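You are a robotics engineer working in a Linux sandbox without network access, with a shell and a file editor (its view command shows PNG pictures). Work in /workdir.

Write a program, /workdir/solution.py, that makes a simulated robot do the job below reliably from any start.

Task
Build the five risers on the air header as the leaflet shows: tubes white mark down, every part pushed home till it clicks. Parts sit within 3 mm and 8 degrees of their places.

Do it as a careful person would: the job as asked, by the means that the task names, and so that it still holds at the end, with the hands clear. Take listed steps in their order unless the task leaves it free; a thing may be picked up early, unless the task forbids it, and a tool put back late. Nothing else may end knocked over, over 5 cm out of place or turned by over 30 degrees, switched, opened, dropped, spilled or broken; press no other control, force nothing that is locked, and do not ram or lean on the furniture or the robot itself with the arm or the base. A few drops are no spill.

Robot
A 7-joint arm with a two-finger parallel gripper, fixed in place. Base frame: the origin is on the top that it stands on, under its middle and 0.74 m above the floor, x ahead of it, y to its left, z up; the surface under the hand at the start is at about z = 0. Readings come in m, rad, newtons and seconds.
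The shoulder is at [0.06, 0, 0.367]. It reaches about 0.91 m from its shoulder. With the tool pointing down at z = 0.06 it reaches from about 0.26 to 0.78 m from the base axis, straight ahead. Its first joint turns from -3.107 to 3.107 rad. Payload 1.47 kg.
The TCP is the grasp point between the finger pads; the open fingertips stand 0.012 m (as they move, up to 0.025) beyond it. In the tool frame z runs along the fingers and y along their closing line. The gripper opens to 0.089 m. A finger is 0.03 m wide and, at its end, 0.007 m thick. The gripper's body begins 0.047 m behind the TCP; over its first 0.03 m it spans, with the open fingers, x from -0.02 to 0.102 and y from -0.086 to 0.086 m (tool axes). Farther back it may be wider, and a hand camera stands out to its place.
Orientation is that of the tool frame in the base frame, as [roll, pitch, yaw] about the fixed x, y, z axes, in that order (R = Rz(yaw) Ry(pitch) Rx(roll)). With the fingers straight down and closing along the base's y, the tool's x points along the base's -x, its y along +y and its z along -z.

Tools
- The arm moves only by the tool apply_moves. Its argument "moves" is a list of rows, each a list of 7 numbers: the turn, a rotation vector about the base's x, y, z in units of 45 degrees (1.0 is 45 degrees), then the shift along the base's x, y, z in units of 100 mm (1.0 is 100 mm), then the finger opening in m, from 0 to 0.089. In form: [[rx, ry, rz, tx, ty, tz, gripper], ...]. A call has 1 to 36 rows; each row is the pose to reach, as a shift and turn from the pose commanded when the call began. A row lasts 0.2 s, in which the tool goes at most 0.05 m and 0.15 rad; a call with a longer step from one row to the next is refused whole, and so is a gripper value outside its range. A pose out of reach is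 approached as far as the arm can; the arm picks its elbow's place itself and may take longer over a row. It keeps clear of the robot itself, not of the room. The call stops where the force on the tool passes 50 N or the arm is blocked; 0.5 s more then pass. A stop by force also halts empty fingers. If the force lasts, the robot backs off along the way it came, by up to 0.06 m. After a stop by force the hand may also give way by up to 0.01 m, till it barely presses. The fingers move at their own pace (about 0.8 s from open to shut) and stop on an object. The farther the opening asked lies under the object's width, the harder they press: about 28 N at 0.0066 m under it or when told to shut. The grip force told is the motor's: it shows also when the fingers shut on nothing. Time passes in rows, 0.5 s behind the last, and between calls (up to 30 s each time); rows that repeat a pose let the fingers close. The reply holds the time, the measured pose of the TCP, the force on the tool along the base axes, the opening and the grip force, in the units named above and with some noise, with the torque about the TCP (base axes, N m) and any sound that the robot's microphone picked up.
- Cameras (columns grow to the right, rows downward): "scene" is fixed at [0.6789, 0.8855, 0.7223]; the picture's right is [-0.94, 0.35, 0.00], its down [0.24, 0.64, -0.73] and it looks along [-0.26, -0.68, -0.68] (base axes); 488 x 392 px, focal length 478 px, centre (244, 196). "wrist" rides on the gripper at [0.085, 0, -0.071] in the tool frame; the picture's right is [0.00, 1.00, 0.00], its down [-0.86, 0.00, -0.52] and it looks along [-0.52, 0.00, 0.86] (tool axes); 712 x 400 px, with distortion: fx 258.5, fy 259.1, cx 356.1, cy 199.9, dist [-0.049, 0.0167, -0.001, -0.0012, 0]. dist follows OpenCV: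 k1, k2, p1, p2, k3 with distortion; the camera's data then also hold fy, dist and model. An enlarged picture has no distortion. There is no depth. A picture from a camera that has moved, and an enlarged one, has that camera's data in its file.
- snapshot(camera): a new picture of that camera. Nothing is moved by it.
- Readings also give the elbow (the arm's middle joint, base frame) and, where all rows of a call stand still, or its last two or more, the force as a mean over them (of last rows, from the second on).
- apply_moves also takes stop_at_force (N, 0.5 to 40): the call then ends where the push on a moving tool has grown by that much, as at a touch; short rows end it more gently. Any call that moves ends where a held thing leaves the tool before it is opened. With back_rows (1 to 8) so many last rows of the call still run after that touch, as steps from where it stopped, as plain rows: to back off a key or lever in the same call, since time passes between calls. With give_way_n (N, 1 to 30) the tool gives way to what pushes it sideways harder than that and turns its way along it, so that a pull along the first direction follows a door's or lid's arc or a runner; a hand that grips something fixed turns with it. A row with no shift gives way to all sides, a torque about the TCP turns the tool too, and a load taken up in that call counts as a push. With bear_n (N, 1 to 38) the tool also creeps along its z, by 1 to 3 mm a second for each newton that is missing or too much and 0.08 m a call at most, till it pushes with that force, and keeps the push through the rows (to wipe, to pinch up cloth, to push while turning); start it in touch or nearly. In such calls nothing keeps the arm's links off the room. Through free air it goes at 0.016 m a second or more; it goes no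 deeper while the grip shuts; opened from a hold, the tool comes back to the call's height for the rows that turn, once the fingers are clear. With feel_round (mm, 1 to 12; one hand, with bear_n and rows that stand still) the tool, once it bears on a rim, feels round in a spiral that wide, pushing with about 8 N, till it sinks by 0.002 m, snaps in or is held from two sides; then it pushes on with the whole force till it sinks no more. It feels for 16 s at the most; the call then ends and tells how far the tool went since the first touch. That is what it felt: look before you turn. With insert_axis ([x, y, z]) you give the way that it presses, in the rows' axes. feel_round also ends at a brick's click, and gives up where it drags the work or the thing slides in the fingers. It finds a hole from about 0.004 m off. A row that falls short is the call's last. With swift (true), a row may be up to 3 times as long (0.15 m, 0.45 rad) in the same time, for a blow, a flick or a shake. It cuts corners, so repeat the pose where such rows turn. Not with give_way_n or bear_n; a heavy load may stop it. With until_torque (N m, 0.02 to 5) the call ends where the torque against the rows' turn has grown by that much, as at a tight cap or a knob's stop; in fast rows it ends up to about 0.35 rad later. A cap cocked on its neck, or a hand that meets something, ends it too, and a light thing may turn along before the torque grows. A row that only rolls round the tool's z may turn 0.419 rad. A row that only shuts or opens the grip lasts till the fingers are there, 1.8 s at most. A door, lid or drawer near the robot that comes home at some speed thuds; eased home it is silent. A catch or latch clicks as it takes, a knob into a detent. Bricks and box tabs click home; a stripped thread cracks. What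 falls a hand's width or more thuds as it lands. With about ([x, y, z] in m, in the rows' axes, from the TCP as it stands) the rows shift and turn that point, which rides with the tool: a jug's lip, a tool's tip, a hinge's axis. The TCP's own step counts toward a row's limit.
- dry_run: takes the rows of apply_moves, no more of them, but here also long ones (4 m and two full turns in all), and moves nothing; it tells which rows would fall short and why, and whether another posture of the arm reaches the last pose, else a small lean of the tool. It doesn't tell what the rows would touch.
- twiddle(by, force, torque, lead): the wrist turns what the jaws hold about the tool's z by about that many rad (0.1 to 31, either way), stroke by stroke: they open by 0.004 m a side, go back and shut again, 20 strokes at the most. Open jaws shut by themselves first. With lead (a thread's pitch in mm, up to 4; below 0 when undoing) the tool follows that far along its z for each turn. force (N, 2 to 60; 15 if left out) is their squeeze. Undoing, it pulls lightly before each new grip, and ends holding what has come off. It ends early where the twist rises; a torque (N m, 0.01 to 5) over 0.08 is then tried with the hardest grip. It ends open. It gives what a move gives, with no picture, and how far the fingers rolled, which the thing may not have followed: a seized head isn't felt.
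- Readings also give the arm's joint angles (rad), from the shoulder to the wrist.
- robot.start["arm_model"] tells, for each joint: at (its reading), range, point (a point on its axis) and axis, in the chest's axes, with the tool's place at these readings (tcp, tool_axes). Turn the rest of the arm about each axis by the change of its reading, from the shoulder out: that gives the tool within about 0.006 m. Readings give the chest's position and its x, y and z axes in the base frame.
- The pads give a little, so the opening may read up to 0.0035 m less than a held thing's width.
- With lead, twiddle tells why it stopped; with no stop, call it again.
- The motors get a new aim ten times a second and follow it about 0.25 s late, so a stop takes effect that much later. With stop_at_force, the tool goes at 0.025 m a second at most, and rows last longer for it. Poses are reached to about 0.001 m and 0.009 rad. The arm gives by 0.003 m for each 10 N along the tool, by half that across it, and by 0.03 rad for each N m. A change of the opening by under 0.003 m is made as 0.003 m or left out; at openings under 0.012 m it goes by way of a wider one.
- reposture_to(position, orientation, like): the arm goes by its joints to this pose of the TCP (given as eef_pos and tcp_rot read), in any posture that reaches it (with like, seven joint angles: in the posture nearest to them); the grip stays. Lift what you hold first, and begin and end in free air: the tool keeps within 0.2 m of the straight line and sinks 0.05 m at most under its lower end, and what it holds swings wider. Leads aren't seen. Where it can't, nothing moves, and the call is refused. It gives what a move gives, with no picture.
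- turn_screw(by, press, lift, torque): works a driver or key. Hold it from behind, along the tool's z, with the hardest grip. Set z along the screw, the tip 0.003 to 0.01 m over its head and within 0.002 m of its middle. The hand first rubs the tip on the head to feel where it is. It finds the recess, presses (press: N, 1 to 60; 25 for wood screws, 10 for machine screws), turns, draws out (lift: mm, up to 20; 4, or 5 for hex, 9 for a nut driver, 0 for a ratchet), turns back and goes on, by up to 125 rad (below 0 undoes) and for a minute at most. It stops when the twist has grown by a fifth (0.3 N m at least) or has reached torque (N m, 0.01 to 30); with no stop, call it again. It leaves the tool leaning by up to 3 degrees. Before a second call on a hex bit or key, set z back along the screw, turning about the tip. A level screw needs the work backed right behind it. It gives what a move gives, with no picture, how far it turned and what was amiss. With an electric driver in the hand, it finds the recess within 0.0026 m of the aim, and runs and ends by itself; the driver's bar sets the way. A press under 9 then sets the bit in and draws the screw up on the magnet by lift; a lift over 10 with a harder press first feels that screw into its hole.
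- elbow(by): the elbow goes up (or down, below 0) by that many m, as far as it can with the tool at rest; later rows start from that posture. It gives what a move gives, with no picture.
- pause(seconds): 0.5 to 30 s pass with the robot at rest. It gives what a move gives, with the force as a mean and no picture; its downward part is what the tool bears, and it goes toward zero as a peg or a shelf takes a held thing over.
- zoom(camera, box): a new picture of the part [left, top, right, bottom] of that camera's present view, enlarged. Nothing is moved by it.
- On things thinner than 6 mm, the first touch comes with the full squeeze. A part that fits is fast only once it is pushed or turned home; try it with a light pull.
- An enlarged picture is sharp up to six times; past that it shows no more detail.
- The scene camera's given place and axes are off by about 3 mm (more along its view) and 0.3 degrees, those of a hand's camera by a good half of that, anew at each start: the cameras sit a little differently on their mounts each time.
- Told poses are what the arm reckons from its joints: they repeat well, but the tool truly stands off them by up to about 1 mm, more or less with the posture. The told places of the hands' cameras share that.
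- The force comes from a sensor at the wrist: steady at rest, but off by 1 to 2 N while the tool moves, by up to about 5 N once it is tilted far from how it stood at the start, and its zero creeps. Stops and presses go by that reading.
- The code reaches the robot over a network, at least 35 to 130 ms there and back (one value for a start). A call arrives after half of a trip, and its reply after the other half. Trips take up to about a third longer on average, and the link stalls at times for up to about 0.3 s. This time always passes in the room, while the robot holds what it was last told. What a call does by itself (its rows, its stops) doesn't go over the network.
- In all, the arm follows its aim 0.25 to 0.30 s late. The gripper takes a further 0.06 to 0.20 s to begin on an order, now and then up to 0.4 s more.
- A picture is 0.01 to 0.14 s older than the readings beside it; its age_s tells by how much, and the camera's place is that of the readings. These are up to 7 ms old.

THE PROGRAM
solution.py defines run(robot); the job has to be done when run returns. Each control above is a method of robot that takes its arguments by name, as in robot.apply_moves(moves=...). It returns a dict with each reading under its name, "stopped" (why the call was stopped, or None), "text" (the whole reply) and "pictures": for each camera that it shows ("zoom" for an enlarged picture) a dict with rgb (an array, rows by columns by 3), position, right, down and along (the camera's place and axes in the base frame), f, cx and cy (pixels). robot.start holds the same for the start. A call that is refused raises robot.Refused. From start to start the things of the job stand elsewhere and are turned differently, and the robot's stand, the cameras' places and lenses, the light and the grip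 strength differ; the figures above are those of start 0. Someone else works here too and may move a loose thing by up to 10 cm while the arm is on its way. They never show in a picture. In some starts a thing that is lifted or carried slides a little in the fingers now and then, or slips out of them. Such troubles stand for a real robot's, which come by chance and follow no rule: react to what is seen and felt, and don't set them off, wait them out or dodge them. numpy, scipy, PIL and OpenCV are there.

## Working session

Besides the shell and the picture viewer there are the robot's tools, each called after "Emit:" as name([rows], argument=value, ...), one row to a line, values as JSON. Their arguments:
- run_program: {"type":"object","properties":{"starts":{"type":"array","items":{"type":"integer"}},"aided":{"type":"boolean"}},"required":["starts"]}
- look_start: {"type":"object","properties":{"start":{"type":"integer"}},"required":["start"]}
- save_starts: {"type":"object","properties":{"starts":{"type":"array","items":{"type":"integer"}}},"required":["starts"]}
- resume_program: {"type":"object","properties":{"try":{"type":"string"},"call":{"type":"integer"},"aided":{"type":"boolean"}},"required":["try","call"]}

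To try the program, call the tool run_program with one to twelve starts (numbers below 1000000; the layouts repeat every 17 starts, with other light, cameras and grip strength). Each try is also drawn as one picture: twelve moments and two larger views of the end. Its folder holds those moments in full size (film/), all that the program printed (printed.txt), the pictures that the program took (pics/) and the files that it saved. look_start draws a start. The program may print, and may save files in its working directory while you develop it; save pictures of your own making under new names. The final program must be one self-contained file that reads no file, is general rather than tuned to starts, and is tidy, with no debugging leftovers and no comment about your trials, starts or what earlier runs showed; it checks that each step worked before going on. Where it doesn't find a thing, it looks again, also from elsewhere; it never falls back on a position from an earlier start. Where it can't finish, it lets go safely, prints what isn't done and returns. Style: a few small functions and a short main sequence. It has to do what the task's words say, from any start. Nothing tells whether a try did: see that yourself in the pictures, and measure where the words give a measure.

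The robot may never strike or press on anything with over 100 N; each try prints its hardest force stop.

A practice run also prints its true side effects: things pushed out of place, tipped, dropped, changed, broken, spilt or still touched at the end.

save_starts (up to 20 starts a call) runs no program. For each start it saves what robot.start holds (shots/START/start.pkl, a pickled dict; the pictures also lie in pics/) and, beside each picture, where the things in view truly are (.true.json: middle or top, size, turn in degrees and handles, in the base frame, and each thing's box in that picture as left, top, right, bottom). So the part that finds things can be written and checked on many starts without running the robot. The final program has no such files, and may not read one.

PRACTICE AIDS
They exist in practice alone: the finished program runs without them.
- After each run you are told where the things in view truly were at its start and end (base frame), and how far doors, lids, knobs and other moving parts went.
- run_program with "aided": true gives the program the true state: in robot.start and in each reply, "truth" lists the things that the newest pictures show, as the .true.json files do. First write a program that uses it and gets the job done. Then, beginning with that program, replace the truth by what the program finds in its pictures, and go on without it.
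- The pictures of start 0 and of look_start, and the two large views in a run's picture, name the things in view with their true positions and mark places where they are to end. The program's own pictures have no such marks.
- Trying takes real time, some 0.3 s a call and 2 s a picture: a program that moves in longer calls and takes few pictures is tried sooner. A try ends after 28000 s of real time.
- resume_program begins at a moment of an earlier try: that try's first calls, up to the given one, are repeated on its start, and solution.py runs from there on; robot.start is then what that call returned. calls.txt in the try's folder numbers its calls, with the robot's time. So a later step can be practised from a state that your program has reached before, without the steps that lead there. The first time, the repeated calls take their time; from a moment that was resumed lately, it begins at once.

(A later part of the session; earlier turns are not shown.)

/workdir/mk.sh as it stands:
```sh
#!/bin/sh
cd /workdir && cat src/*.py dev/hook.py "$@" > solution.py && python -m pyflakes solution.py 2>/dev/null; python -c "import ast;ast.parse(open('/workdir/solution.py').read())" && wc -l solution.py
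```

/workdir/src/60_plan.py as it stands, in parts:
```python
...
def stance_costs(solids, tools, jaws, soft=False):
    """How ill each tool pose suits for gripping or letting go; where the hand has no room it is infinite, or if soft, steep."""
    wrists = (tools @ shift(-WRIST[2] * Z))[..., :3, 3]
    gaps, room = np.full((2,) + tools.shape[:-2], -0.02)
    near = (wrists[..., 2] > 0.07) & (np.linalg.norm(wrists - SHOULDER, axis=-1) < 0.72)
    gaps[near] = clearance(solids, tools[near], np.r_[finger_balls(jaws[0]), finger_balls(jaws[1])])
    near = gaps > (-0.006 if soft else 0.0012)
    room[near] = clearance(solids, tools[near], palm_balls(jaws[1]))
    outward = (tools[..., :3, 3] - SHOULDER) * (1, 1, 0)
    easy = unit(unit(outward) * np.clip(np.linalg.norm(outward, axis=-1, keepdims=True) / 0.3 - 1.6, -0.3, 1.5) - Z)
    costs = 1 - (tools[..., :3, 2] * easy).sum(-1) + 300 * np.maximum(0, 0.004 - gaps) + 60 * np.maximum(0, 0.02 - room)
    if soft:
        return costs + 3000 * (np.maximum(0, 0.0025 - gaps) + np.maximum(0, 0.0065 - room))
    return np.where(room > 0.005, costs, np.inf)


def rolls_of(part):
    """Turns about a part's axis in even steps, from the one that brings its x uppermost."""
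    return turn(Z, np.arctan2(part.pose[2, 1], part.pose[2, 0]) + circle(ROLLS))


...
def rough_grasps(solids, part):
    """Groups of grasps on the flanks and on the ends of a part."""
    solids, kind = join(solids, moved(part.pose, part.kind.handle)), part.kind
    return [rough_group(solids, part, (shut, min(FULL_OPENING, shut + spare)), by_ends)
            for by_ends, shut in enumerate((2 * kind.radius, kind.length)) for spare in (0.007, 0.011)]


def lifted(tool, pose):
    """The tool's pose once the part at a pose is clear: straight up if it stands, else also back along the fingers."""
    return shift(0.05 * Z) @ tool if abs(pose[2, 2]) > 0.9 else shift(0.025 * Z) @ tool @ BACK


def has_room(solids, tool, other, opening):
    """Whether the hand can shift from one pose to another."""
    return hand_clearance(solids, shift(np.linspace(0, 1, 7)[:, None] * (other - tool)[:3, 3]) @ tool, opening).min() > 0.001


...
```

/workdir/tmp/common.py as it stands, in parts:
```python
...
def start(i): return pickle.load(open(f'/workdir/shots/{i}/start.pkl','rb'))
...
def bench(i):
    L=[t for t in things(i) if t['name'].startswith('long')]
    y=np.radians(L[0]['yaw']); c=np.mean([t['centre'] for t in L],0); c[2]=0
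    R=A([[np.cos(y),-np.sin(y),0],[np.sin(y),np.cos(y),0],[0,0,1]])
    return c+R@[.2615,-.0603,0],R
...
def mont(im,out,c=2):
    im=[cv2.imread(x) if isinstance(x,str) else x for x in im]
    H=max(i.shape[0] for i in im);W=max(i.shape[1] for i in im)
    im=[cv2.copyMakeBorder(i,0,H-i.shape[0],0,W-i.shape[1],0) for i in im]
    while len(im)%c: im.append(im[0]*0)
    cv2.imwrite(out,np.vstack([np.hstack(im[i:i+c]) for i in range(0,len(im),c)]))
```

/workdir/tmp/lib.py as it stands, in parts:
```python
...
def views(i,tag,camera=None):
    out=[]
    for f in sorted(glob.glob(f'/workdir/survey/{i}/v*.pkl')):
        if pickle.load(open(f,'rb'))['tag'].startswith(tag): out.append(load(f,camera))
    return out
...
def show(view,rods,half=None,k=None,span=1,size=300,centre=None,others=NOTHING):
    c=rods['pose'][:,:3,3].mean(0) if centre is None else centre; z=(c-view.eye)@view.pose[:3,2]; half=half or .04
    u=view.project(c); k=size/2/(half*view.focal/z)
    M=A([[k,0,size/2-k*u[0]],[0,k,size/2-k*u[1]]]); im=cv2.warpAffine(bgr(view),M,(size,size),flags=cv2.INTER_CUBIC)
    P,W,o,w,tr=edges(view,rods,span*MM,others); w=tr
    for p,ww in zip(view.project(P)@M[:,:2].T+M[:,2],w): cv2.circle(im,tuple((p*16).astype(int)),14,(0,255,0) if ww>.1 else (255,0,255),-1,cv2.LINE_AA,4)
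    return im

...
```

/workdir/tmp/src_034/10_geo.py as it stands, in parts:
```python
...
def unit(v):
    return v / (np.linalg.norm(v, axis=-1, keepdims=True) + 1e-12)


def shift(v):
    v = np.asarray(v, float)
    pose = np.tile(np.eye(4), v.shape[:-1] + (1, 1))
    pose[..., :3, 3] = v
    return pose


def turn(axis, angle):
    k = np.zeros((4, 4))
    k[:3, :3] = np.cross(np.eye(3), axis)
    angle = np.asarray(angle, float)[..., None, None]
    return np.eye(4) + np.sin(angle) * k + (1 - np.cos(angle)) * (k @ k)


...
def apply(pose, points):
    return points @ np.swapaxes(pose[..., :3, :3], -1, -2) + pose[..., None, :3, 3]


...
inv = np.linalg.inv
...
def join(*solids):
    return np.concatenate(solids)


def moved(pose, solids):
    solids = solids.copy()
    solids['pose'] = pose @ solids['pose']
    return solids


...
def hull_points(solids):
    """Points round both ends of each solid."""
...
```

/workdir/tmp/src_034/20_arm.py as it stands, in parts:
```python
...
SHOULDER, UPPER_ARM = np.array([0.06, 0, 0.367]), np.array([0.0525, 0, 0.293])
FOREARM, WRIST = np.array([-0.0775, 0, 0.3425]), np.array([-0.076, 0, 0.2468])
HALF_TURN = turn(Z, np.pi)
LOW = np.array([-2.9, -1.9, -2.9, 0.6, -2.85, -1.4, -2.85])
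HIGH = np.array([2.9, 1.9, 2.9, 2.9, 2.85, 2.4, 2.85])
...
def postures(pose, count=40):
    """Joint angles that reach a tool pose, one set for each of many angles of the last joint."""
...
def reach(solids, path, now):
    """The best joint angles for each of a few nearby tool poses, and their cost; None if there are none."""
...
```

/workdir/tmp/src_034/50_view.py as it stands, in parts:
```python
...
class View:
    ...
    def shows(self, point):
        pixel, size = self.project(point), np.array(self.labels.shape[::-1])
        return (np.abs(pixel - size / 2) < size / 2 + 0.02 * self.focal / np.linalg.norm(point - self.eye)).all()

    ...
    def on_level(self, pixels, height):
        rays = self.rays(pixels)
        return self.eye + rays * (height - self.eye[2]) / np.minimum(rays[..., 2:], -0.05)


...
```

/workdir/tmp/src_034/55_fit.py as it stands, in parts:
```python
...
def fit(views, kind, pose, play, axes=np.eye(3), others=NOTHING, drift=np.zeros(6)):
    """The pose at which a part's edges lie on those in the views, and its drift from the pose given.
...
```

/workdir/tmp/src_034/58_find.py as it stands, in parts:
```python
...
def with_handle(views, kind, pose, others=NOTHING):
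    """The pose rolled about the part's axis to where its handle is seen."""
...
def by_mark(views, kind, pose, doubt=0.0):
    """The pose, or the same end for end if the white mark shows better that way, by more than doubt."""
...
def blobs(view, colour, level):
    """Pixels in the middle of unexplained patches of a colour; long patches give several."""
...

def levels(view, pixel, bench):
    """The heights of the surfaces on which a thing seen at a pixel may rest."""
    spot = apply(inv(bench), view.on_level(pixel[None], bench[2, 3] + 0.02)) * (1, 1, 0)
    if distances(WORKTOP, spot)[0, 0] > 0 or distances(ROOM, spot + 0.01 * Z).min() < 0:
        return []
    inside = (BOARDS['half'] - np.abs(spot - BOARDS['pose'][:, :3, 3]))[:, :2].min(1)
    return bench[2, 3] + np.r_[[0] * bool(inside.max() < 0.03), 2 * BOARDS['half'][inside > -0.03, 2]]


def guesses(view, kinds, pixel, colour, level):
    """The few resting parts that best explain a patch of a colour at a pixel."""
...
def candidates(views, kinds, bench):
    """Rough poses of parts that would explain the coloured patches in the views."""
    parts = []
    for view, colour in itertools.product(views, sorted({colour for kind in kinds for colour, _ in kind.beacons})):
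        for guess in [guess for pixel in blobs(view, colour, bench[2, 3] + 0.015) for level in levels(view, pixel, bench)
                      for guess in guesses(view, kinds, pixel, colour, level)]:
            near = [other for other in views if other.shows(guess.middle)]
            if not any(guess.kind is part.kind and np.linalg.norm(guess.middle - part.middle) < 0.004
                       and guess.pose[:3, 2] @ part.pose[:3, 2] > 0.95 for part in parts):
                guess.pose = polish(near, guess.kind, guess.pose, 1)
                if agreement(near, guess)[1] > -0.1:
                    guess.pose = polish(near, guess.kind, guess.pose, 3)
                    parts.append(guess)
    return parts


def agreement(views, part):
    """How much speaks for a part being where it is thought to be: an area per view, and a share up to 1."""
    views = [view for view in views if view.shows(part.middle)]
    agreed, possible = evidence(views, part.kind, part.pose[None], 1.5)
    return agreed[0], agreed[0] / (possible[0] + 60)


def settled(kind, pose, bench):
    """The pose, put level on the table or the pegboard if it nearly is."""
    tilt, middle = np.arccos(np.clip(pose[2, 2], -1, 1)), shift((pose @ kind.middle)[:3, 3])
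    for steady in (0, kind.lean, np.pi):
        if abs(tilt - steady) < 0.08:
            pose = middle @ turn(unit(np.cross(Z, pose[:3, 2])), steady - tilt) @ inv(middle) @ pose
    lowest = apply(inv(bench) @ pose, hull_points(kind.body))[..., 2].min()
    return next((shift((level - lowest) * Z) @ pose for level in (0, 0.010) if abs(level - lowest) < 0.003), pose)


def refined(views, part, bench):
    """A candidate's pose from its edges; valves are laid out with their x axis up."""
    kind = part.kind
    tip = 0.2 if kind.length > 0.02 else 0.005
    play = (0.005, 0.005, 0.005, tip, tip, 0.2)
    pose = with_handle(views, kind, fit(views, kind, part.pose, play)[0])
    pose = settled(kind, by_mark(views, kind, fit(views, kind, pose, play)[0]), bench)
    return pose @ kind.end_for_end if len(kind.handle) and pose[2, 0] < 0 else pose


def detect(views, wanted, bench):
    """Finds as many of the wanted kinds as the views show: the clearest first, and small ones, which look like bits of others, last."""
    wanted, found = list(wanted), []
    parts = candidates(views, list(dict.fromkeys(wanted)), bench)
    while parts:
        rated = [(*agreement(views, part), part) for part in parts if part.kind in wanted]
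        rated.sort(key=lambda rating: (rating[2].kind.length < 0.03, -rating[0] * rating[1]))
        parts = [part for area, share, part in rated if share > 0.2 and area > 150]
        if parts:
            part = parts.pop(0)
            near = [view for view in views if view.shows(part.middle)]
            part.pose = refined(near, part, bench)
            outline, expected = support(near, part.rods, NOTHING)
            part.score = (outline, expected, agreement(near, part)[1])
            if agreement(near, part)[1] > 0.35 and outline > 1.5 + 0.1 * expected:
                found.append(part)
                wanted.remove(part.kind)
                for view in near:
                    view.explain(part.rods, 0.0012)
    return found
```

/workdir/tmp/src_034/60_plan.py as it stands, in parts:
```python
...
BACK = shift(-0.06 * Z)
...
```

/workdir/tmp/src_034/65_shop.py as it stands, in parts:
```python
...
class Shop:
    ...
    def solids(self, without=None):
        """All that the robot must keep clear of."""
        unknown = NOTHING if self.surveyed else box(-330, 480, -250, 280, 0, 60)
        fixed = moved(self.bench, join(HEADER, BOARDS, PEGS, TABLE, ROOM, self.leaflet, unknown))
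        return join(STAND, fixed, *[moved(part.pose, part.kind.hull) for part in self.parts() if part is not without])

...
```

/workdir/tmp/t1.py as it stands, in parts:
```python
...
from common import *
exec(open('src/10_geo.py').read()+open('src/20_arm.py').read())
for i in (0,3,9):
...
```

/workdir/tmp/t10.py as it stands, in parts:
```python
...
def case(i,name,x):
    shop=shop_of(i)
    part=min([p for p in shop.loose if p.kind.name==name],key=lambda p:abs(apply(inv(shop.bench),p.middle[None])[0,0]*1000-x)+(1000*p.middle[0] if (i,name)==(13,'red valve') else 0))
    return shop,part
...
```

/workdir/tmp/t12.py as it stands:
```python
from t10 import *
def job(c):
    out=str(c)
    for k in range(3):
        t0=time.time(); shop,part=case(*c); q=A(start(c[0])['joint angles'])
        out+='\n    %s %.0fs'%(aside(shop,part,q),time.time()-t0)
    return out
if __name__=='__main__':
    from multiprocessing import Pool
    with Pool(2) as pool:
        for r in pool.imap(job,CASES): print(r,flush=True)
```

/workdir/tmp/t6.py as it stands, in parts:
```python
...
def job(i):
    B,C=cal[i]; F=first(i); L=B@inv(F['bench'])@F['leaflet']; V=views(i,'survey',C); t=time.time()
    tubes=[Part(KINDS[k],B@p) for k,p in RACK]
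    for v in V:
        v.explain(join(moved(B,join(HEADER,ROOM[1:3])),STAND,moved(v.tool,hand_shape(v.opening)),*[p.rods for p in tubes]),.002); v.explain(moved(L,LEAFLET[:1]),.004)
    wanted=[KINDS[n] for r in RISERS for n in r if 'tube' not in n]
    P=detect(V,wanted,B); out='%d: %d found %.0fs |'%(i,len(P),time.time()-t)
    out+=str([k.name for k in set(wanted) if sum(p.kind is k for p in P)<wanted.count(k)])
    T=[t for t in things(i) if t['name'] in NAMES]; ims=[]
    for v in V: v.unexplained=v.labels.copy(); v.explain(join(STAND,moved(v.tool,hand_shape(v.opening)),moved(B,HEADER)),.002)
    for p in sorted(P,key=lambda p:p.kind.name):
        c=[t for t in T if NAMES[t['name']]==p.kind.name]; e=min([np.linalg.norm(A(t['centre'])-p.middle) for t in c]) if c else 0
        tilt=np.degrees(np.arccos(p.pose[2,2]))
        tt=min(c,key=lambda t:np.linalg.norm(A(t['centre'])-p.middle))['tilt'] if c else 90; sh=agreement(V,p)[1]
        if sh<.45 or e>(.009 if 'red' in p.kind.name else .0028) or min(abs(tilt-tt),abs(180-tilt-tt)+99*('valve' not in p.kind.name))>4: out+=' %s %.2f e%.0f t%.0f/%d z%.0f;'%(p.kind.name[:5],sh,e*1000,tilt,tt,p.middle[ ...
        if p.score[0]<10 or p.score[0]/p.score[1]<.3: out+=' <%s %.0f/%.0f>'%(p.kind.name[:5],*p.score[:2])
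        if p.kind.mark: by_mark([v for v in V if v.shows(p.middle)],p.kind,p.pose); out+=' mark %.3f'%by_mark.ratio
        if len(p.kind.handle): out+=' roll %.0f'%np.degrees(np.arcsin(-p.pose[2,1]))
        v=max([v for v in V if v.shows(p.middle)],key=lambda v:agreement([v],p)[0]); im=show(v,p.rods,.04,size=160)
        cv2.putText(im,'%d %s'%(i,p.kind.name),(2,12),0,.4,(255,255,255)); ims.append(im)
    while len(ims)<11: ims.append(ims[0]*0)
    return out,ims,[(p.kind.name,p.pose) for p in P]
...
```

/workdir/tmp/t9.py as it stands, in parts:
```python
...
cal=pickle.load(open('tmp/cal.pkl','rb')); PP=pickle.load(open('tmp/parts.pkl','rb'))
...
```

```bash
cd /workdir && cat > tmp/t17.py <<'E'
from t10 import *
shop,part=case(3,'red valve',392); q=A(start(3)['joint angles']); solids=shop.solids(part); around=join(solids,moved(part.pose,part.kind.handle))
print(part.middle,part.pose[:3,2],np.linalg.norm((part.middle-SHOULDER)[:2]))
for jaws,G,C in rough_grasps(solids,part):
    T=part.pose@rolls_of(part)@G[:,None]; S=stance_costs(around,T,jaws)
    print(jaws,len(G))
    for k in range(len(G)):
        j=S[k].argmin(); t=T[k,j]
        if np.isfinite(S[k,j]): print('  c %.1f s %.1f tilt %.0f'%(C[k],S[k,j],np.degrees(np.arccos(-t[2,2]))),'wr %.3f'%np.linalg.norm((t@shift(-WRIST[2]*Z))[:3,3]-SHOULDER),len(postures(t)),bool(reach(around,[t],q)),bool(reach(around,[t@BACK,t,lifted(t,part.pose)],q)),has_room(around,t,t@BACK,jaws[1]),has_room(around,t,lifted(t,part.pose),jaws[0]))
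V=views(3,'survey',cal[3][1]); vs=sorted([v for v in V if v.shows(part.middle)],key=lambda v:-agreement([v],part)[0])[:3]
mont([show(v,part.rods,.11,size=400) for v in vs],'tmp/a.png',3)
E
export OMP_NUM_THREADS=1 OPENBLAS_NUM_THREADS=1; time python tmp/t17.py
```

```text
[0.882 0.1   0.01 ] [-0.753  0.658  0.   ] 0.8275276143602144
(np.float64(0.020800000000000003), np.float64(0.027800000000000002)) 7
  c 3.9 s 1.0 tilt 53 wr 0.719 0 False False True True
  c 5.1 s 0.5 tilt 44 wr 0.717 0 False False True True
(np.float64(0.020800000000000003), np.float64(0.0318)) 12
  c 4.8 s 0.3 tilt 46 wr 0.720 0 False False True True
  c 3.6 s 0.8 tilt 50 wr 0.719 0 False False True True
  c 4.8 s 0.3 tilt 45 wr 0.719 0 False False True True
  c 5.3 s 0.4 tilt 49 wr 0.703 0 False False True True
  c 3.6 s 0.9 tilt 53 wr 0.719 0 False False True True
  c 5.3 s 0.4 tilt 43 wr 0.714 0 False False True True
  c 5.0 s 0.3 tilt 46 wr 0.716 0 False False True True
  c 6.4 s 0.8 tilt 38 wr 0.719 0 False False True True
(0.056, 0.063) 12
  c 2.7 s 0.2 tilt 56 wr 0.713 0 False False True True
  c 2.7 s 0.1 tilt 49 wr 0.718 0 False False True True
  c 2.7 s 0.1 tilt 49 wr 0.718 0 False False True True
  c 5.6 s 0.2 tilt 36 wr 0.718 0 False False True True
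  c 2.7 s 0.2 tilt 53 wr 0.715 0 False False True True
  c 3.1 s 0.7 tilt 41 wr 0.719 0 False False True True
  c 3.8 s 0.3 tilt 54 wr 0.714 0 False False True True
  c 2.7 s 0.2 tilt 53 wr 0.715 0 False False True True
  c 2.7 s 0.2 tilt 53 wr 0.715 0 False False True True
  c 2.7 s 0.1 tilt 48 wr 0.720 0 False False True True
  c 2.7 s 0.2 tilt 52 wr 0.715 0 False False True True
  c 2.7 s 0.2 tilt 51 wr 0.717 0 False False True True
(0.056, 0.067) 12
  c 3.2 s 0.6 tilt 41 wr 0.719 0 False False True True
  c 2.7 s 0.2 tilt 54 wr 0.713 0 False False True True
  c 2.7 s 0.1 tilt 50 wr 0.717 0 False False True True
  c 3.4 s 0.3 tilt 39 wr 0.720 0 False False True True
  c 3.0 s 1.1 tilt 43 wr 0.720 0 False False True True
  c 2.7 s 0.1 tilt 50 wr 0.716 0 False False True True
  c 2.7 s 0.1 tilt 47 wr 0.719 0 False False True True
  c 2.7 s 0.2 tilt 51 wr 0.716 0 False False True True
  c 3.7 s 0.1 tilt 37 wr 0.719 0 False False True True
  c 2.7 s 0.1 tilt 49 wr 0.717 0 False False True True
  c 3.4 s 0.5 tilt 40 wr 0.719 0 False False True True
  c 3.7 s 0.1 tilt 38 wr 0.716 0 False False True True
real	0m2.024s
user	0m1.640s
sys	0m0.342s
```

View /workdir/tmp/a.png

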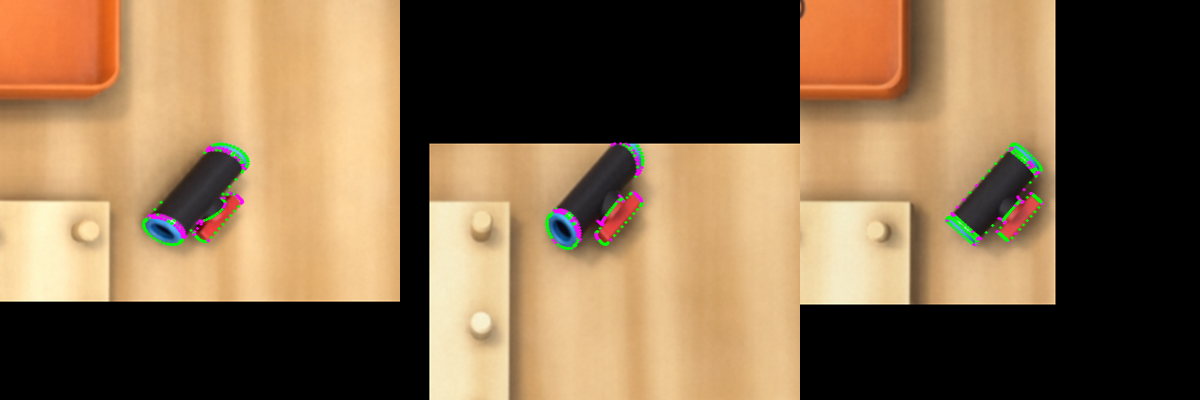

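```bash
cd /workdir && python - <<'E'
p='src/60_plan.py'; s=open(p).read()
s=s.replace("""    near = (wrists[..., 2] > 0.07) & (np.linalg.norm(wrists - SHOULDER, axis=-1) < 0.72)
""","""    along = ((wrists - SHOULDER) * tools[..., :3, 2]).sum(-1)
    stretch = np.hypot(along, np.linalg.norm(np.cross(wrists - SHOULDER, tools[..., :3, 2]), axis=-1) + WRIST[0])
    near = (wrists[..., 2] > 0.07) & (stretch < FULL_STRETCH + 0.03 * soft)
""")
s=s.replace("""        return costs + 3000 * (np.maximum(0, 0.0025 - gaps) + np.maximum(0, 0.0065 - room))""","""        return costs + 3000 * np.maximum(0, [0.0025 - gaps, 0.0065 - room, 0.2 * (stretch + 0.004 - FULL_STRETCH)]).sum(0)""")
open(p,'w').write(s)
p='src/20_arm.py'; s=open(p).read()
s=s.replace("HALF_TURN = turn(Z, np.pi)\n","FULL_STRETCH, HALF_TURN = 0.646, turn(Z, np.pi)\n")
open(p,'w').write(s)
E
export OMP_NUM_THREADS=1 OPENBLAS_NUM_THREADS=1; python tmp/t17.py | tail -25;  python tmp/t12.py | paste - - - -
```

```text
  c 6.2 s 1.4 tilt 51 wr 0.702 9 True True True True
  c 3.9 s 1.4 tilt 54 wr 0.702 9 True True True True
  c 3.7 s 1.4 tilt 53 wr 0.702 9 True True True True
(np.float64(0.020800000000000003), np.float64(0.0318)) 9
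  c 6.6 s 0.9 tilt 59 wr 0.679 9 True False True True
  c 4.0 s 1.5 tilt 55 wr 0.702 9 True True True True
  c 4.7 s 1.7 tilt 55 wr 0.699 9 True True True True
  c 4.0 s 1.2 tilt 53 wr 0.705 7 True True True True
(0.056, 0.063) 12
  c 4.9 s 0.7 tilt 59 wr 0.693 9 True True True True
  c 4.3 s 0.1 tilt 55 wr 0.691 8 True True True True
  c 4.2 s 0.6 tilt 60 wr 0.691 9 True True True True
  c 4.0 s 0.2 tilt 57 wr 0.692 8 True True True True
  c 4.2 s 0.1 tilt 56 wr 0.692 12 True True True True
  c 3.7 s 0.6 tilt 58 wr 0.691 11 True True True True
  c 4.2 s 0.3 tilt 56 wr 0.691 12 True True True True
  c 6.8 s 1.2 tilt 43 wr 0.692 3 True False True True
  c 4.0 s 0.3 tilt 57 wr 0.691 9 True True True True
(0.056, 0.067) 12
  c 3.6 s 0.1 tilt 55 wr 0.691 12 True True True True
  c 3.4 s 0.5 tilt 56 wr 0.691 11 True True True True
  c 4.6 s 1.2 tilt 42 wr 0.692 3 True False True True
  c 3.5 s 0.1 tilt 56 wr 0.691 10 True True True True
  c 5.0 s 1.2 tilt 43 wr 0.694 2 True False True True
  c 3.3 s 0.9 tilt 59 wr 0.693 11 True True True True
(0, 'silencer', 416)	    b89 sk88 t53 r-4 9.0 j63 h2 2s	    b90 sk87 t53 r-3 8.1 j63 h2 2s	    b90 sk88 t53 r-4 8.3 j63 h2 2s
(1, 'end cap', 366)	    b-135 sk0 t45 r0 4.6 j31 h2 2s	    b-135 sk0 t45 r0 4.6 j31 h2 2s	    b-135 sk0 t45 r0 4.6 j31 h2 2s
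(2, 'silencer', 262)	    b45 sk0 t50 r0 5.6 j31 h2 2s	    b45 sk0 t50 r0 5.6 j31 h2 2s	    b45 sk0 t50 r0 5.6 j31 h2 2s
(5, 'gauge', 218)	    b105 sk-0 t75 r-0 5.9 j31 h9 3s	    b105 sk-0 t75 r-0 5.9 j31 h9 4s	    b105 sk-0 t75 r-0 5.9 j31 h9 4s
(12, 'end cap', 398)	    b-91 sk88 t60 r-1 6.6 j37 h2 2s	    b-90 sk88 t61 r-2 6.6 j37 h2 2s	    b-90 sk87 t60 r-2 6.6 j33 h2 2s
(13, 'red valve', 404.5)	    b89 sk83 t15 r-14 9.9 j63 h2 3s	    b92 sk78 t13 r-13 10.2 j63 h2 3s	    b89 sk86 t15 r-14 9.9 j67 h2 3s
(13, 'dust plug', 262)	    b120 sk-0 t60 r0 7.3 j27 h9 3s	    b120 sk-0 t60 r0 7.4 j27 h9 3s	    b120 sk-0 t60 r0 7.4 j27 h9 3s
(9, 'silencer', 68)	    b-90 sk-72 t5 r5 6.5 j63 h2 3s	    b90 sk71 t5 r-5 7.7 j59 h2 2s	    b91 sk71 t4 r-4 6.8 j63 h2 2s
(3, 'red valve', 392)	    b84 sk-83 t55 r0 9.2 j67 h2 2s	    b83 sk-82 t55 r0 9.2 j67 h2 2s	    b83 sk-81 t56 r-1 9.4 j67 h2 2s
(6, 'coupler', 315)	    b-120 sk0 t30 r-0 4.2 j31 h2 2s	    b-120 sk0 t30 r-0 4.5 j31 h2 2s	    b-120 sk0 t30 r-0 4.5 j31 h2 2s
(6, 'dust plug', 270)	    b129 sk-7 t39 r-3 11.8 j28 h2 1s	    b-134 sk3 t44 r-1 8.7 j28 h2 2s	    b-133 sk2 t43 r-1 8.6 j28 h2 2s
(15, 'coupler', 312)	    b60 sk0 t30 r0 4.2 j29 h2 2s	    b60 sk0 t30 r0 4.2 j29 h2 2s	    b60 sk0 t30 r0 4.2 j29 h2 2s
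```

```bash
cd /workdir && python - <<'E'
p='src/58_find.py'; s=open(p).read()
s=s.replace('''def levels(view, pixel, bench):
    """The heights of the surfaces on which a thing seen at a pixel may rest."""
    spot = apply(inv(bench), view.on_level(pixel[None], bench[2, 3] + 0.02)) * (1, 1, 0)
''','''def levels(point, bench):
    """The heights of the surfaces on which a thing near a point may rest."""
    spot = apply(inv(bench), point[None]) * (1, 1, 0)
''')
s=s.replace('''        for guess in [guess for pixel in blobs(view, colour, bench[2, 3] + 0.015) for level in levels(view, pixel, bench)
                      for guess in guesses(view, kinds, pixel, colour, level)]:
''','''        for guess in [guess for pixel in blobs(view, colour, bench[2, 3] + 0.015)
                      for level in levels(view.on_level(pixel, bench[2, 3] + 0.02), bench)
                      for guess in guesses(view, kinds, pixel, colour, level)]:
''')
a=s.index("def settled("); b=s.index("def detect(")
s=s[:a]+'''def settled(kind, pose, bench):
    """The pose, put level on the table or a board if it nearly is."""
    tilt, middle, reach = np.arccos(np.clip(pose[2, 2], -1, 1)), shift((pose @ kind.middle)[:3, 3]), 0.003
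    for steady in (0, kind.lean, np.pi):
        if abs(tilt - steady) < 0.08:
            pose, reach = middle @ turn(unit(np.cross(Z, pose[:3, 2])), steady - tilt) @ inv(middle) @ pose, 0.007
    lowest = apply(pose, hull_points(kind.body))[..., 2].min()
    rise = min([level - lowest for level in levels(middle[:3, 3], bench)], key=abs, default=0)
    return shift(rise * Z) @ pose if abs(rise) < reach else pose


def refined(views, part, bench):
    """A candidate's pose from its edges; valves are laid out with their x axis up."""
    kind = part.kind
    tip = 0.2 if kind.length > 0.02 else 0.005
    play = (0.005, 0.005, 0.005, tip, tip, 0.2)
    pose = with_handle(views, kind, fit(views, kind, part.pose, play)[0])
    pose = settled(kind, by_mark(views, kind, fit(views, kind, pose, play)[0]), bench)
    pose = fit(views, kind, pose, (0.005, 0.005, 0.0001, 0.002, 0.002, 0.1))[0]
    return pose @ kind.end_for_end if len(kind.handle) and pose[2, 0] < 0 else pose


'''+s[b:]
open(p,'w').write(s)
E
sed -i 's/np.arccos(p.pose\[2,2\])/np.arccos(np.clip(p.pose[2,2],-1,1))/; s/if sh<.45 or e>/if sh<.45 and 0 or e>/; s/-tt)+99\*(.valve. not in p.kind.name))>4/-tt)+99*("valve" not in p.kind.name))>(15 if "sil" in p.kind.name else 4)/' tmp/t6.py; export OMP_NUM_THREADS=1 OPENBLAS_NUM_THREADS=1; cp tmp/parts.pkl tmp/parts_old.pkl; python tmp/t6.py; ./mk.sh
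```

```text
0: 11 found 13s |[] mark -0.120 roll -6 roll 21 roll -10
1: 11 found 10s |[] mark -0.099 roll -6 roll 18 roll -12
2: 11 found 6s |[] mark -0.096 roll 19 roll -17 roll -9
3: 11 found 8s |[] mark -0.102 roll -5 roll -8 roll -8
4: 11 found 10s |[] mark -0.098 roll 18 roll 13 roll -3
5: 11 found 7s |[] mark -0.083 roll 17 roll 19 roll -14
6: 11 found 9s |[] <dust  9/12> mark -0.089 roll 19 roll -5 roll -12
7: 11 found 8s |[] mark -0.118 roll -6 roll -5 roll -10
8: 11 found 6s |[] <coupl 51/177> mark -0.097 roll -2 roll 16 roll -10
9: 11 found 9s |[] mark -0.119 roll -4 roll 20 roll -10
10: 11 found 11s |[] mark -0.096 roll 6 roll -7 roll -13
11: 11 found 7s |[] <coupl 63/224> <coupl 35/123> mark -0.080 roll -4 roll 5 roll -20
12: 11 found 10s |[] dust  0.84 e3 t0/0 z9; <dust  8/19> mark -0.113 roll -7 roll -6 roll -10
13: 11 found 13s |[] mark -0.083 roll -6 roll -9 roll -19
14: 11 found 12s |[] <coupl 40/170> coupl 0.65 e3 t100/94 z14; <green 115/457> mark -0.076 <red v 78/309> roll -14 roll 20 roll -11
15: 11 found 12s |[] mark -0.094 roll -5 roll -6 roll -10
16: 11 found 8s |[] mark -0.089 roll -7 roll 5 roll -9
1735 solution.py
```

Emit:
run_program(starts=[17,26,30,23,22,20])

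```text
start 17: the program ran to its end; ended at 1467 s after 922 calls; force stops 0; side effects: none; picture: runs/035_start17/film.png
truly, at the start (base frame, m): short blue tube middle [0.688, 0.46, 0.031], turned -135.0 degrees; green-banded check valve middle [0.327, -0.12, 0.01], turned -107.0 degrees; short blue tube middle [0.66, 0.432, 0.031], turned -135.0 degrees; push-in gauge middle [0.517, 0.035, 0.022], turned 122.0 degrees; long blue tube middle [0.752, 0.397, 0.044], turned -135.0 degrees; red-handled valve middle [0.208, 0.069, 0.012], turned 88.0 degrees; short blue tube middle [0.631, 0.404, 0.031], turned -135.0 degrees; push-in coupler middle [0.393, -0.063, 0.01], turned 157.0 degrees; yellow dust plug middle [0.602, 0.171, 0.01], turned 108.0 degrees; long blue tube middle [0.723, 0.368, 0.044], turned -135.0 degrees; black end cap middle [0.433, 0.269, 0.01], turned -111.0 degrees; long blue tube middle [0.695, 0.34, 0.044], turned -135.0 degrees; red-handled valve middle [0.254, 0.114, 0.01], turned 11.0 degrees; short blue tube middle [0.72, 0.429, 0.031], turned -135.0 degrees; push-in coupler middle [0.265, -0.065, 0.02], turned 131.0 degrees; yellow dust plug middle [0.312, -0.177, 0.01], turned 116.0 degrees
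truly, at the end (base frame, m): short blue tube middle [0.544, 0.276, 0.164], turned -165.0 degrees; green-banded check valve middle [0.594, 0.325, 0.097], turned 98.0 degrees; short blue tube middle [0.594, 0.325, 0.132], turned -124.0 degrees; push-in gauge middle [0.594, 0.325, 0.164], turned -61.0 degrees; long blue tube middle [0.544, 0.276, 0.075], turned -135.0 degrees; red-handled valve middle [0.54, 0.28, 0.126], turned -135.0 degrees; short blue tube middle [0.594, 0.325, 0.062], turned -122.0 degrees; push-in coupler middle [0.445, 0.177, 0.204], turned 0.0 degrees; yellow dust plug middle [0.445, 0.177, 0.236], turned -94.0 degrees; long blue tube middle [0.495, 0.226, 0.075], turned -144.0 degrees; black end cap middle [0.495, 0.226, 0.111], turned 60.0 degrees; long blue tube middle [0.445, 0.177, 0.075], turned 92.0 degrees; red-handled valve middle [0.441, 0.181, 0.126], turned -134.0 degrees; short blue tube middle [0.445, 0.177, 0.164], turned 80.0 degrees; push-in coupler middle [0.544, 0.276, 0.204], turned 57.0 degrees; yellow dust plug middle [0.544, 0.276, 0.236], turned -4.0 degrees
setback: the part slipped out of the fingers
setback: the white valve does not click this way round
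setback: the arm was blocked (arm near the robot's body); the commanded pose is now the measured one

start 26: the program ran to its end; ended at 1870 s after 1146 calls; force stops 0; side effects: none; picture: runs/035_start26/film.png
truly, at the start (base frame, m): short blue tube middle [0.688, 0.46, 0.031], turned -135.0 degrees; green-banded check valve middle [0.297, 0.201, 0.01], turned 67.0 degrees; short blue tube middle [0.66, 0.432, 0.031], turned -135.0 degrees; push-in gauge middle [0.477, 0.057, 0.022], turned 107.0 degrees; long blue tube middle [0.752, 0.397, 0.044], turned -135.0 degrees; red-handled valve middle [0.376, 0.286, 0.01], turned 102.0 degrees; short blue tube middle [0.631, 0.404, 0.031], turned -135.0 degrees; push-in coupler middle [0.59, 0.219, 0.01], turned -30.0 degrees; yellow dust plug middle [0.272, 0.049, 0.02], turned 104.0 degrees; long blue tube middle [0.723, 0.368, 0.044], turned -135.0 degrees; black end cap middle [0.34, 0.023, 0.02], turned -109.0 degrees; long blue tube middle [0.695, 0.34, 0.044], turned -135.0 degrees; red-handled valve middle [0.35, -0.117, 0.012], turned 76.0 degrees; short blue tube middle [0.72, 0.429, 0.031], turned -135.0 degrees; push-in coupler middle [0.175, 0.075, 0.01], turned -169.0 degrees; yellow dust plug middle [0.172, 0.216, 0.01], turned 49.0 degrees
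truly, at the end (base frame, m): short blue tube middle [0.544, 0.276, 0.164], turned -155.0 degrees; green-banded check valve middle [0.594, 0.325, 0.097], turned 62.0 degrees; short blue tube middle [0.594, 0.325, 0.132], turned -122.0 degrees; push-in gauge middle [0.594, 0.325, 0.164], turned -86.0 degrees; long blue tube middle [0.544, 0.276, 0.075], turned -162.0 degrees; red-handled valve middle [0.441, 0.181, 0.126], turned -134.0 degrees; short blue tube middle [0.594, 0.325, 0.062], turned -143.0 degrees; push-in coupler middle [0.445, 0.177, 0.204], turned -141.0 degrees; yellow dust plug middle [0.544, 0.276, 0.236], turned -164.0 degrees; long blue tube middle [0.495, 0.226, 0.075], turned -130.0 degrees; black end cap middle [0.495, 0.226, 0.111], turned 45.0 degrees; long blue tube middle [0.445, 0.177, 0.075], turned 88.0 degrees; red-handled valve middle [0.54, 0.281, 0.126], turned -136.0 degrees; short blue tube middle [0.445, 0.177, 0.164], turned 89.0 degrees; push-in coupler middle [0.544, 0.276, 0.204], turned 40.0 degrees; yellow dust plug middle [0.445, 0.177, 0.236], turned 1.0 degrees
setback: the silencer could not be gripped
setback: the arm would not take the way planned
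setback: the arm would not take the way planned
setback: the arm would not take the way planned
setback: the arm would not take the way planned
setback: the arm would not take the way planned
setback: the white valve is not where it was thought to be
setback: the part slipped out of the fingers
setback: the dust plug does not go in
setback: the dust plug does not go in
setback: the dust plug does not go in
setback: the dust plug does not go in
setback: the part slipped out of the fingers
setback: the dust plug is not where it was thought to be

start 30: the program ran to its end; ended at 1909 s after 1196 calls; force stops 0; side effects: none; picture: runs/035_start30/film.png
truly, at the start (base frame, m): short blue tube middle [0.688, 0.46, 0.031], turned -135.0 degrees; green-banded check valve middle [0.569, 0.142, 0.01], turned 76.0 degrees; short blue tube middle [0.66, 0.432, 0.031], turned -135.0 degrees; push-in gauge middle [0.406, 0.264, 0.022], turned 17.0 degrees; long blue tube middle [0.752, 0.397, 0.044], turned -135.0 degrees; red-handled valve middle [0.194, -0.038, 0.015], turned -61.0 degrees; short blue tube middle [0.631, 0.404, 0.031], turned -135.0 degrees; push-in coupler middle [0.489, 0.057, 0.01], turned 89.0 degrees; yellow dust plug middle [0.255, 0.097, 0.01], turned -153.0 degrees; long blue tube middle [0.723, 0.368, 0.044], turned -135.0 degrees; black end cap middle [0.195, 0.038, 0.01], turned 149.0 degrees; long blue tube middle [0.695, 0.34, 0.044], turned -135.0 degrees; red-handled valve middle [0.236, -0.094, 0.01], turned -137.0 degrees; short blue tube middle [0.72, 0.429, 0.031], turned -135.0 degrees; push-in coupler middle [0.412, 0.092, 0.01], turned 109.0 degrees; yellow dust plug middle [0.578, 0.214, 0.01],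 turned -59.0 degrees
truly, at the end (base frame, m): short blue tube middle [0.445, 0.177, 0.164], turned 58.0 degrees; green-banded check valve middle [0.594, 0.325, 0.097], turned 74.0 degrees; short blue tube middle [0.396, 0.127, 0.132], turned 59.0 degrees; push-in gauge middle [0.594, 0.325, 0.164], turned 133.0 degrees; long blue tube middle [0.445, 0.177, 0.075], turned -1.0 degrees; red-handled valve middle [0.54, 0.28, 0.126], turned -134.0 degrees; short blue tube middle [0.396, 0.127, 0.062], turned -1.0 degrees; push-in coupler middle [0.544, 0.276, 0.204], turned 75.0 degrees; yellow dust plug middle [0.448, 0.179, 0.241], turned 133.0 degrees; long blue tube middle [0.495, 0.226, 0.075], turned -120.0 degrees; black end cap middle [0.495, 0.226, 0.111], turned 45.0 degrees; long blue tube middle [0.544, 0.276, 0.075], turned -140.0 degrees; red-handled valve middle [0.441, 0.181, 0.126], turned -134.0 degrees; short blue tube middle [0.544, 0.276, 0.164], turned -136.0 degrees; push-in coupler middle [0.445, 0.177, 0.204], turned 18.0 degrees; yellow dust plug middle [0.544, 0.276, 0.236], turned -111.0 degrees
setback: the dust plug does not click this way round
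setback: the dust plug does not click this way round
setback: the dust plug does not click this way round
setback: the dust plug does not click this way round
setback: the dust plug does not click this way round
setback: the dust plug does not click this way round
setback: the dust plug does not click this way round
setback: the dust plug does not click this way round
setback: the dust plug does not click this way round
setback: the dust plug does not click this way round
setback: the dust plug does not click this way round
not done on port 4: dust plug

start 23: the program ran to its end; ended at 1266 s after 739 calls; force stops 1, the hardest at 157 N; side effects: none; picture: runs/035_start23/film.png
truly, at the start (base frame, m): short blue tube middle [-0.001, -0.267, 0.031], turned -45.0 degrees; green-banded check valve middle [0.179, -0.497, 0.01], turned 113.0 degrees; short blue tube middle [0.028, -0.295, 0.031], turned -45.0 degrees; push-in gauge middle [0.12, -0.595, 0.022], turned 122.0 degrees; long blue tube middle [0.063, -0.203, 0.044], turned -45.0 degrees; red-handled valve middle [0.139, -0.446, 0.01], turned 84.0 degrees; short blue tube middle [0.056, -0.323, 0.031], turned -45.0 degrees; push-in coupler middle [0.382, -0.758, 0.01], turned 14.0 degrees; yellow dust plug middle [0.381, -0.695, 0.009], turned 141.0 degrees; long blue tube middle [0.091, -0.231, 0.044], turned -45.0 degrees; black end cap middle [0.346, -0.704, 0.01], turned 80.0 degrees; long blue tube middle [0.12, -0.26, 0.044], turned -45.0 degrees; red-handled valve middle [0.38, -0.466, 0.012], turned 131.0 degrees; short blue tube middle [0.031, -0.235, 0.031], turned -45.0 degrees; push-in coupler middle [0.426, -0.502, 0.01], turned -130.0 degrees; yellow dust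 plug middle [0.518, -0.446, 0.01], turned -72.0 degrees
truly, at the end (base frame, m): short blue tube middle [-0.001, -0.267, 0.031], turned -45.0 degrees; green-banded check valve middle [0.134, -0.361, 0.097], turned 120.0 degrees; short blue tube middle [0.134, -0.361, 0.132], turned -30.0 degrees; push-in gauge middle [0.135, -0.361, 0.164], turned -64.0 degrees; long blue tube middle [0.184, -0.41, 0.075], turned -31.0 degrees; red-handled valve middle [0.278, -0.514, 0.126], turned -45.0 degrees; short blue tube middle [0.134, -0.361, 0.062], turned -25.0 degrees; push-in coupler middle [0.382, -0.758, 0.01], turned 14.0 degrees; yellow dust plug middle [0.381, -0.695, 0.009], turned 141.0 degrees; long blue tube middle [0.233, -0.46, 0.075], turned -138.0 degrees; black end cap middle [0.233, -0.46, 0.111], turned 120.0 degrees; long blue tube middle [0.283, -0.509, 0.075], turned 170.0 degrees; red-handled valve middle [0.362, -0.507, 0.01], turned 15.0 degrees; short blue tube middle [0.283, -0.509, 0.164], turned -163.0 degrees; push-in coupler middle [0.283, -0.509, 0.204], turned 59.0 degrees; yellow dust plug middle [0.283, -0.509, 0.236], turned 11.0 degrees
setback: the force on the tool passed its limit at 157 N (the readings are from after the stop); the commanded pose is now the measured one
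setback: the silencer could not be gripped
setback: the silencer could not be gripped
setback: the silencer could not be gripped
setback: the silencer could not be gripped
setback: the silencer could not be gripped
setback: the silencer could not be gripped
setback: the white valve is not where it was thought to be
setback: the red valve cannot be reached
setback: the red valve cannot be reached
setback: the red valve cannot be reached
setback: the red valve cannot be reached
setback: the silencer cannot be reached
setback: the silencer cannot be reached
setback: the silencer cannot be reached
setback: the silencer cannot be reached
setback: the silencer cannot be reached
setback: the red valve cannot be reached
setback: the silencer cannot be reached
setback: the red valve cannot be reached
setback: the silencer cannot be reached
setback: the red valve cannot be reached
setback: the silencer cannot be reached
setback: the red valve cannot be reached
setback: the silencer cannot be reached
setback: the red valve cannot be reached
setback: the silencer cannot be reached
setback: the red valve cannot be reached
setback: the silencer cannot be reached
setback: the red valve cannot be reached
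setback: the silencer cannot be reached
not done on port 2: red valve, short tube, coupler, dust plug
not done on port 5: silencer

start 22: the program ran to its end; ended at 1260 s after 831 calls; force stops 0; side effects: none; picture: runs/035_start22/film.png
truly, at the start (base frame, m): short blue tube middle [0.617, 0.39, 0.031], turned -135.0 degrees; green-banded check valve middle [0.281, 0.106, 0.01], turned -178.0 degrees; short blue tube middle [0.589, 0.361, 0.031], turned -135.0 degrees; push-in gauge middle [0.177, 0.094, 0.022], turned 24.0 degrees; long blue tube middle [0.681, 0.326, 0.044], turned -135.0 degrees; red-handled valve middle [0.397, 0.266, 0.012], turned 65.0 degrees; short blue tube middle [0.561, 0.333, 0.031], turned -135.0 degrees; push-in coupler middle [0.191, -0.254, 0.01], turned 91.0 degrees; yellow dust plug middle [0.189, 0.16, 0.01], turned 62.0 degrees; long blue tube middle [0.653, 0.298, 0.044], turned -135.0 degrees; black end cap middle [0.343, 0.153, 0.01], turned 34.0 degrees; long blue tube middle [0.624, 0.269, 0.044], turned -135.0 degrees; red-handled valve middle [0.296, -0.158, 0.012], turned 80.0 degrees; short blue tube middle [0.649, 0.358, 0.031], turned -135.0 degrees; push-in coupler middle [0.484, 0.052, 0.01], turned 16.0 degrees; yellow dust plug middle [0.245, -0.066, 0.02], turned 42.0 degrees
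truly, at the end (base frame, m): short blue tube middle [0.474, 0.205, 0.164], turned 94.0 degrees; green-banded check valve middle [0.523, 0.255, 0.097], turned -168.0 degrees; short blue tube middle [0.523, 0.255, 0.132], turned -120.0 degrees; push-in gauge middle [0.523, 0.255, 0.164], turned 148.0 degrees; long blue tube middle [0.474, 0.205, 0.075], turned 75.0 degrees; red-handled valve middle [0.37, 0.111, 0.126], turned -135.0 degrees; short blue tube middle [0.523, 0.255, 0.062], turned -141.0 degrees; push-in coupler middle [0.474, 0.205, 0.204], turned 15.0 degrees; yellow dust plug middle [0.375, 0.106, 0.236], turned 15.0 degrees; long blue tube middle [0.424, 0.156, 0.075], turned 5.0 degrees; black end cap middle [0.424, 0.156, 0.111], turned 30.0 degrees; long blue tube middle [0.375, 0.106, 0.075], turned -15.0 degrees; red-handled valve middle [0.469, 0.21, 0.126], turned -135.0 degrees; short blue tube middle [0.375, 0.106, 0.164], turned 77.0 degrees; push-in coupler middle [0.375, 0.106, 0.204], turned -105.0 degrees; yellow dust plug middle [0.474, 0.205, 0.236], turned 14.0 degrees
setback: the white valve has to be taken another way

start 20: the program ran to its end; ended at 1348 s after 821 calls; force stops 0; side effects: none; picture: runs/035_start20/film.png
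truly, at the start (base frame, m): short blue tube middle [0.188, 0.161, 0.031], turned 0.0 degrees; green-banded check valve middle [0.465, 0.37, 0.01], turned -93.0 degrees; short blue tube middle [0.228, 0.161, 0.031], turned 0.0 degrees; push-in gauge middle [0.696, 0.199, 0.032], turned 41.0 degrees; long blue tube middle [0.188, 0.251, 0.044], turned 0.0 degrees; red-handled valve middle [0.595, 0.349, 0.01], turned -160.0 degrees; short blue tube middle [0.268, 0.161, 0.031], turned 0.0 degrees; push-in coupler middle [0.75, 0.336, 0.01], turned 83.0 degrees; yellow dust plug middle [0.566, 0.232, 0.009], turned 68.0 degrees; long blue tube middle [0.228, 0.251, 0.044], turned 0.0 degrees; black end cap middle [0.516, 0.1, 0.01], turned -70.0 degrees; long blue tube middle [0.268, 0.251, 0.044], turned 0.0 degrees; red-handled valve middle [0.878, 0.095, 0.01], turned -131.0 degrees; short blue tube middle [0.188, 0.206, 0.031], turned 0.0 degrees; push-in coupler middle [0.629, 0.064, 0.01], turned -76.0 degrees; yellow dust plug middle [0.509, 0.045, 0.01], turned 66.0 degrees
truly, at the end (base frame, m): short blue tube middle [0.42, 0.19, 0.164], turned -28.0 degrees; green-banded check valve middle [0.35, 0.19, 0.097], turned 15.0 degrees; short blue tube middle [0.35, 0.19, 0.132], turned -15.0 degrees; push-in gauge middle [0.35, 0.19, 0.164], turned 104.0 degrees; long blue tube middle [0.42, 0.19, 0.075], turned -23.0 degrees; red-handled valve middle [0.56, 0.183, 0.126], turned 0.0 degrees; short blue tube middle [0.35, 0.19, 0.062], turned 19.0 degrees; push-in coupler middle [0.42, 0.19, 0.204], turned 96.0 degrees; yellow dust plug middle [0.42, 0.19, 0.236], turned -151.0 degrees; long blue tube middle [0.49, 0.19, 0.075], turned 0.0 degrees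; black end cap middle [0.49, 0.19, 0.111], turned 164.0 degrees; long blue tube middle [0.56, 0.19, 0.075], turned 135.0 degrees; red-handled valve middle [0.42, 0.183, 0.126], turned -1.0 degrees; short blue tube middle [0.56, 0.19, 0.164], turned 132.0 degrees; push-in coupler middle [0.56, 0.19, 0.204], turned 150.0 degrees; yellow dust plug middle [0.56, 0.19, 0.236], turned 149.0 degrees
```

```bash
cd /workdir; python tmp/sum.py 035_start23 | head -70; grep -n -B14 -A6 '157 N' runs/035_start23/log.txt | cut -c1-260 | head -60
```

```text
##### runs/035_start23

   4   4     measure_bench t=3 [ 339.9 -388.6  248.8] F [-0.7, 2.1, 1.6] T [-0.01, -0.03, -0.01] o 0.0848 ['stopped: the force on the tool passed its limit at 157 N (the readings are from after the stop); the c
   4   4 SETBACK in survey the force on the tool passed its limit at 157 N (the readings are from after the stop); the commanded pose is now the measured one
  45  49 search
  92  79   move aside ['red valve', 'silencer']
 122  89 SETBACK in move_aside the silencer could not be gripped
 124  89   move aside ['red valve', 'silencer']
 151 102 SETBACK in move_aside the silencer could not be gripped
 153 102   move aside ['red valve', 'silencer']
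 177 115 SETBACK in move_aside the silencer could not be gripped
 179 115   move aside ['red valve', 'silencer']
 205 129 SETBACK in move_aside the silencer could not be gripped
 207 129   move aside ['red valve', 'silencer']
 230 142 SETBACK in move_aside the silencer could not be gripped
 232 142   move aside ['red valve', 'silencer']
 253 151 SETBACK in move_aside the silencer could not be gripped
 454 310 == P5 white valve
 465 320   look v072 resting white valve [-0.1  0.2  0. ][ 0.   0.  -0.3] share 0.02
 465 320 SETBACK in add_part the white valve is not where it was thought to be
 465 320 search ['white valve']
 472 327   found white valve [ 253 -625   10] t90
 472 327 == P5 white valve
 501 346   look v080 seated white valve [ 0.8 -0.3 -0.6][-0.1  0.1 19.8] share 0.45
 584 408 == P3 end cap
 584 408   move aside ['end cap', 'coupler', 'dust plug']
 664 465 == P4 red valve
 664 465   move aside ['red valve', 'red valve', 'coupler', 'silencer']
 760 523 == P2 red valve
 760 523   move aside ['red valve', 'coupler', 'silencer']
 801 542 == P2 red valve
 802 542   move aside ['red valve', 'silencer']
 811 542 SETBACK in move_aside the red valve cannot be reached
 811 542 SETBACK in add_part the red valve cannot be reached
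 811 542 == P2 red valve
 812 542   move aside ['red valve', 'silencer']
 820 542 SETBACK in move_aside the red valve cannot be reached
 820 542 SETBACK in add_part the red valve cannot be reached
 820 542 == P2 red valve
 821 542   move aside ['red valve', 'silencer']
 830 542 SETBACK in move_aside the red valve cannot be reached
 830 542 SETBACK in add_part the red valve cannot be reached
 830 542 == P2 red valve
 830 542   move aside ['red valve', 'silencer']
 839 542 SETBACK in move_aside the red valve cannot be reached
 839 542 SETBACK in add_part the red valve cannot be reached
1004 671 == P5 silencer
1004 671   move aside ['silencer', 'red valve']
1014 671 SETBACK in move_aside the silencer cannot be reached
1014 671 SETBACK in add_part the silencer cannot be reached
1014 671 == P5 silencer
1014 671   move aside ['silencer', 'red valve']
1024 671 SETBACK in move_aside the silencer cannot be reached
1024 671 SETBACK in add_part the silencer cannot be reached
1024 671 == P5 silencer
1024 671   move aside ['silencer', 'red valve']
1034 671 SETBACK in move_aside the silencer cannot be reached
1034 671 SETBACK in add_part the silencer cannot be reached
1034 671 == P5 silencer
1034 671   move aside ['silencer', 'red valve']
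1043 671 SETBACK in move_aside the silencer cannot be reached
1043 671 SETBACK in add_part the silencer cannot be reached
1043 671 == P5 silencer
1044 671   move aside ['silencer', 'red valve']
1053 671 SETBACK in move_aside the silencer cannot be reached
1053 671 SETBACK in add_part the silencer cannot be reached
1053 671 == P2 red valve
1053 671   move aside ['red valve', 'silencer']
1062 671 SETBACK in move_aside the red valve cannot be reached
1062 671 SETBACK in add_part the red valve cannot be reached
1:   4   4     measure_bench t=3 [ 339.9 -388.6  248.8] F [-0.7, 2.1, 1.6] T [-0.01, -0.03, -0.01] o 0.0848 ['stopped: the force on the tool passed its limit at 157 N (the readings are from after the stop); the commanded pose is now the measured one']
2:   4   4 SETBACK in survey the force on the tool passed its limit at 157 N (the readings are from after the stop); the commanded pose is now the measured one
3-  45  49 cal weight 582
4-  45  49 bench [ 233.5 -458.6   -0.3]
5-  45  49 search 
6-  90  79   found red valve [ 356 -508   10] t90; white valve [ 302 -667   10] t90; silencer [ 383 -547   10] t95; red valve [ 139 -452   10] t90; coupler [ 383 -757   10] t90; green valve [ 179 -497   10] t90; gauge [ 120 -594   22] t0; coupler [ 425 -501   
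7-  92  79   move aside ['red valve', 'silencer']
8- 102  79   go for silencer at [ 383.5 -547.5    9.6] b97 sk13 t7 r7 cost 8.5 jaws [20.8 31.8]
```

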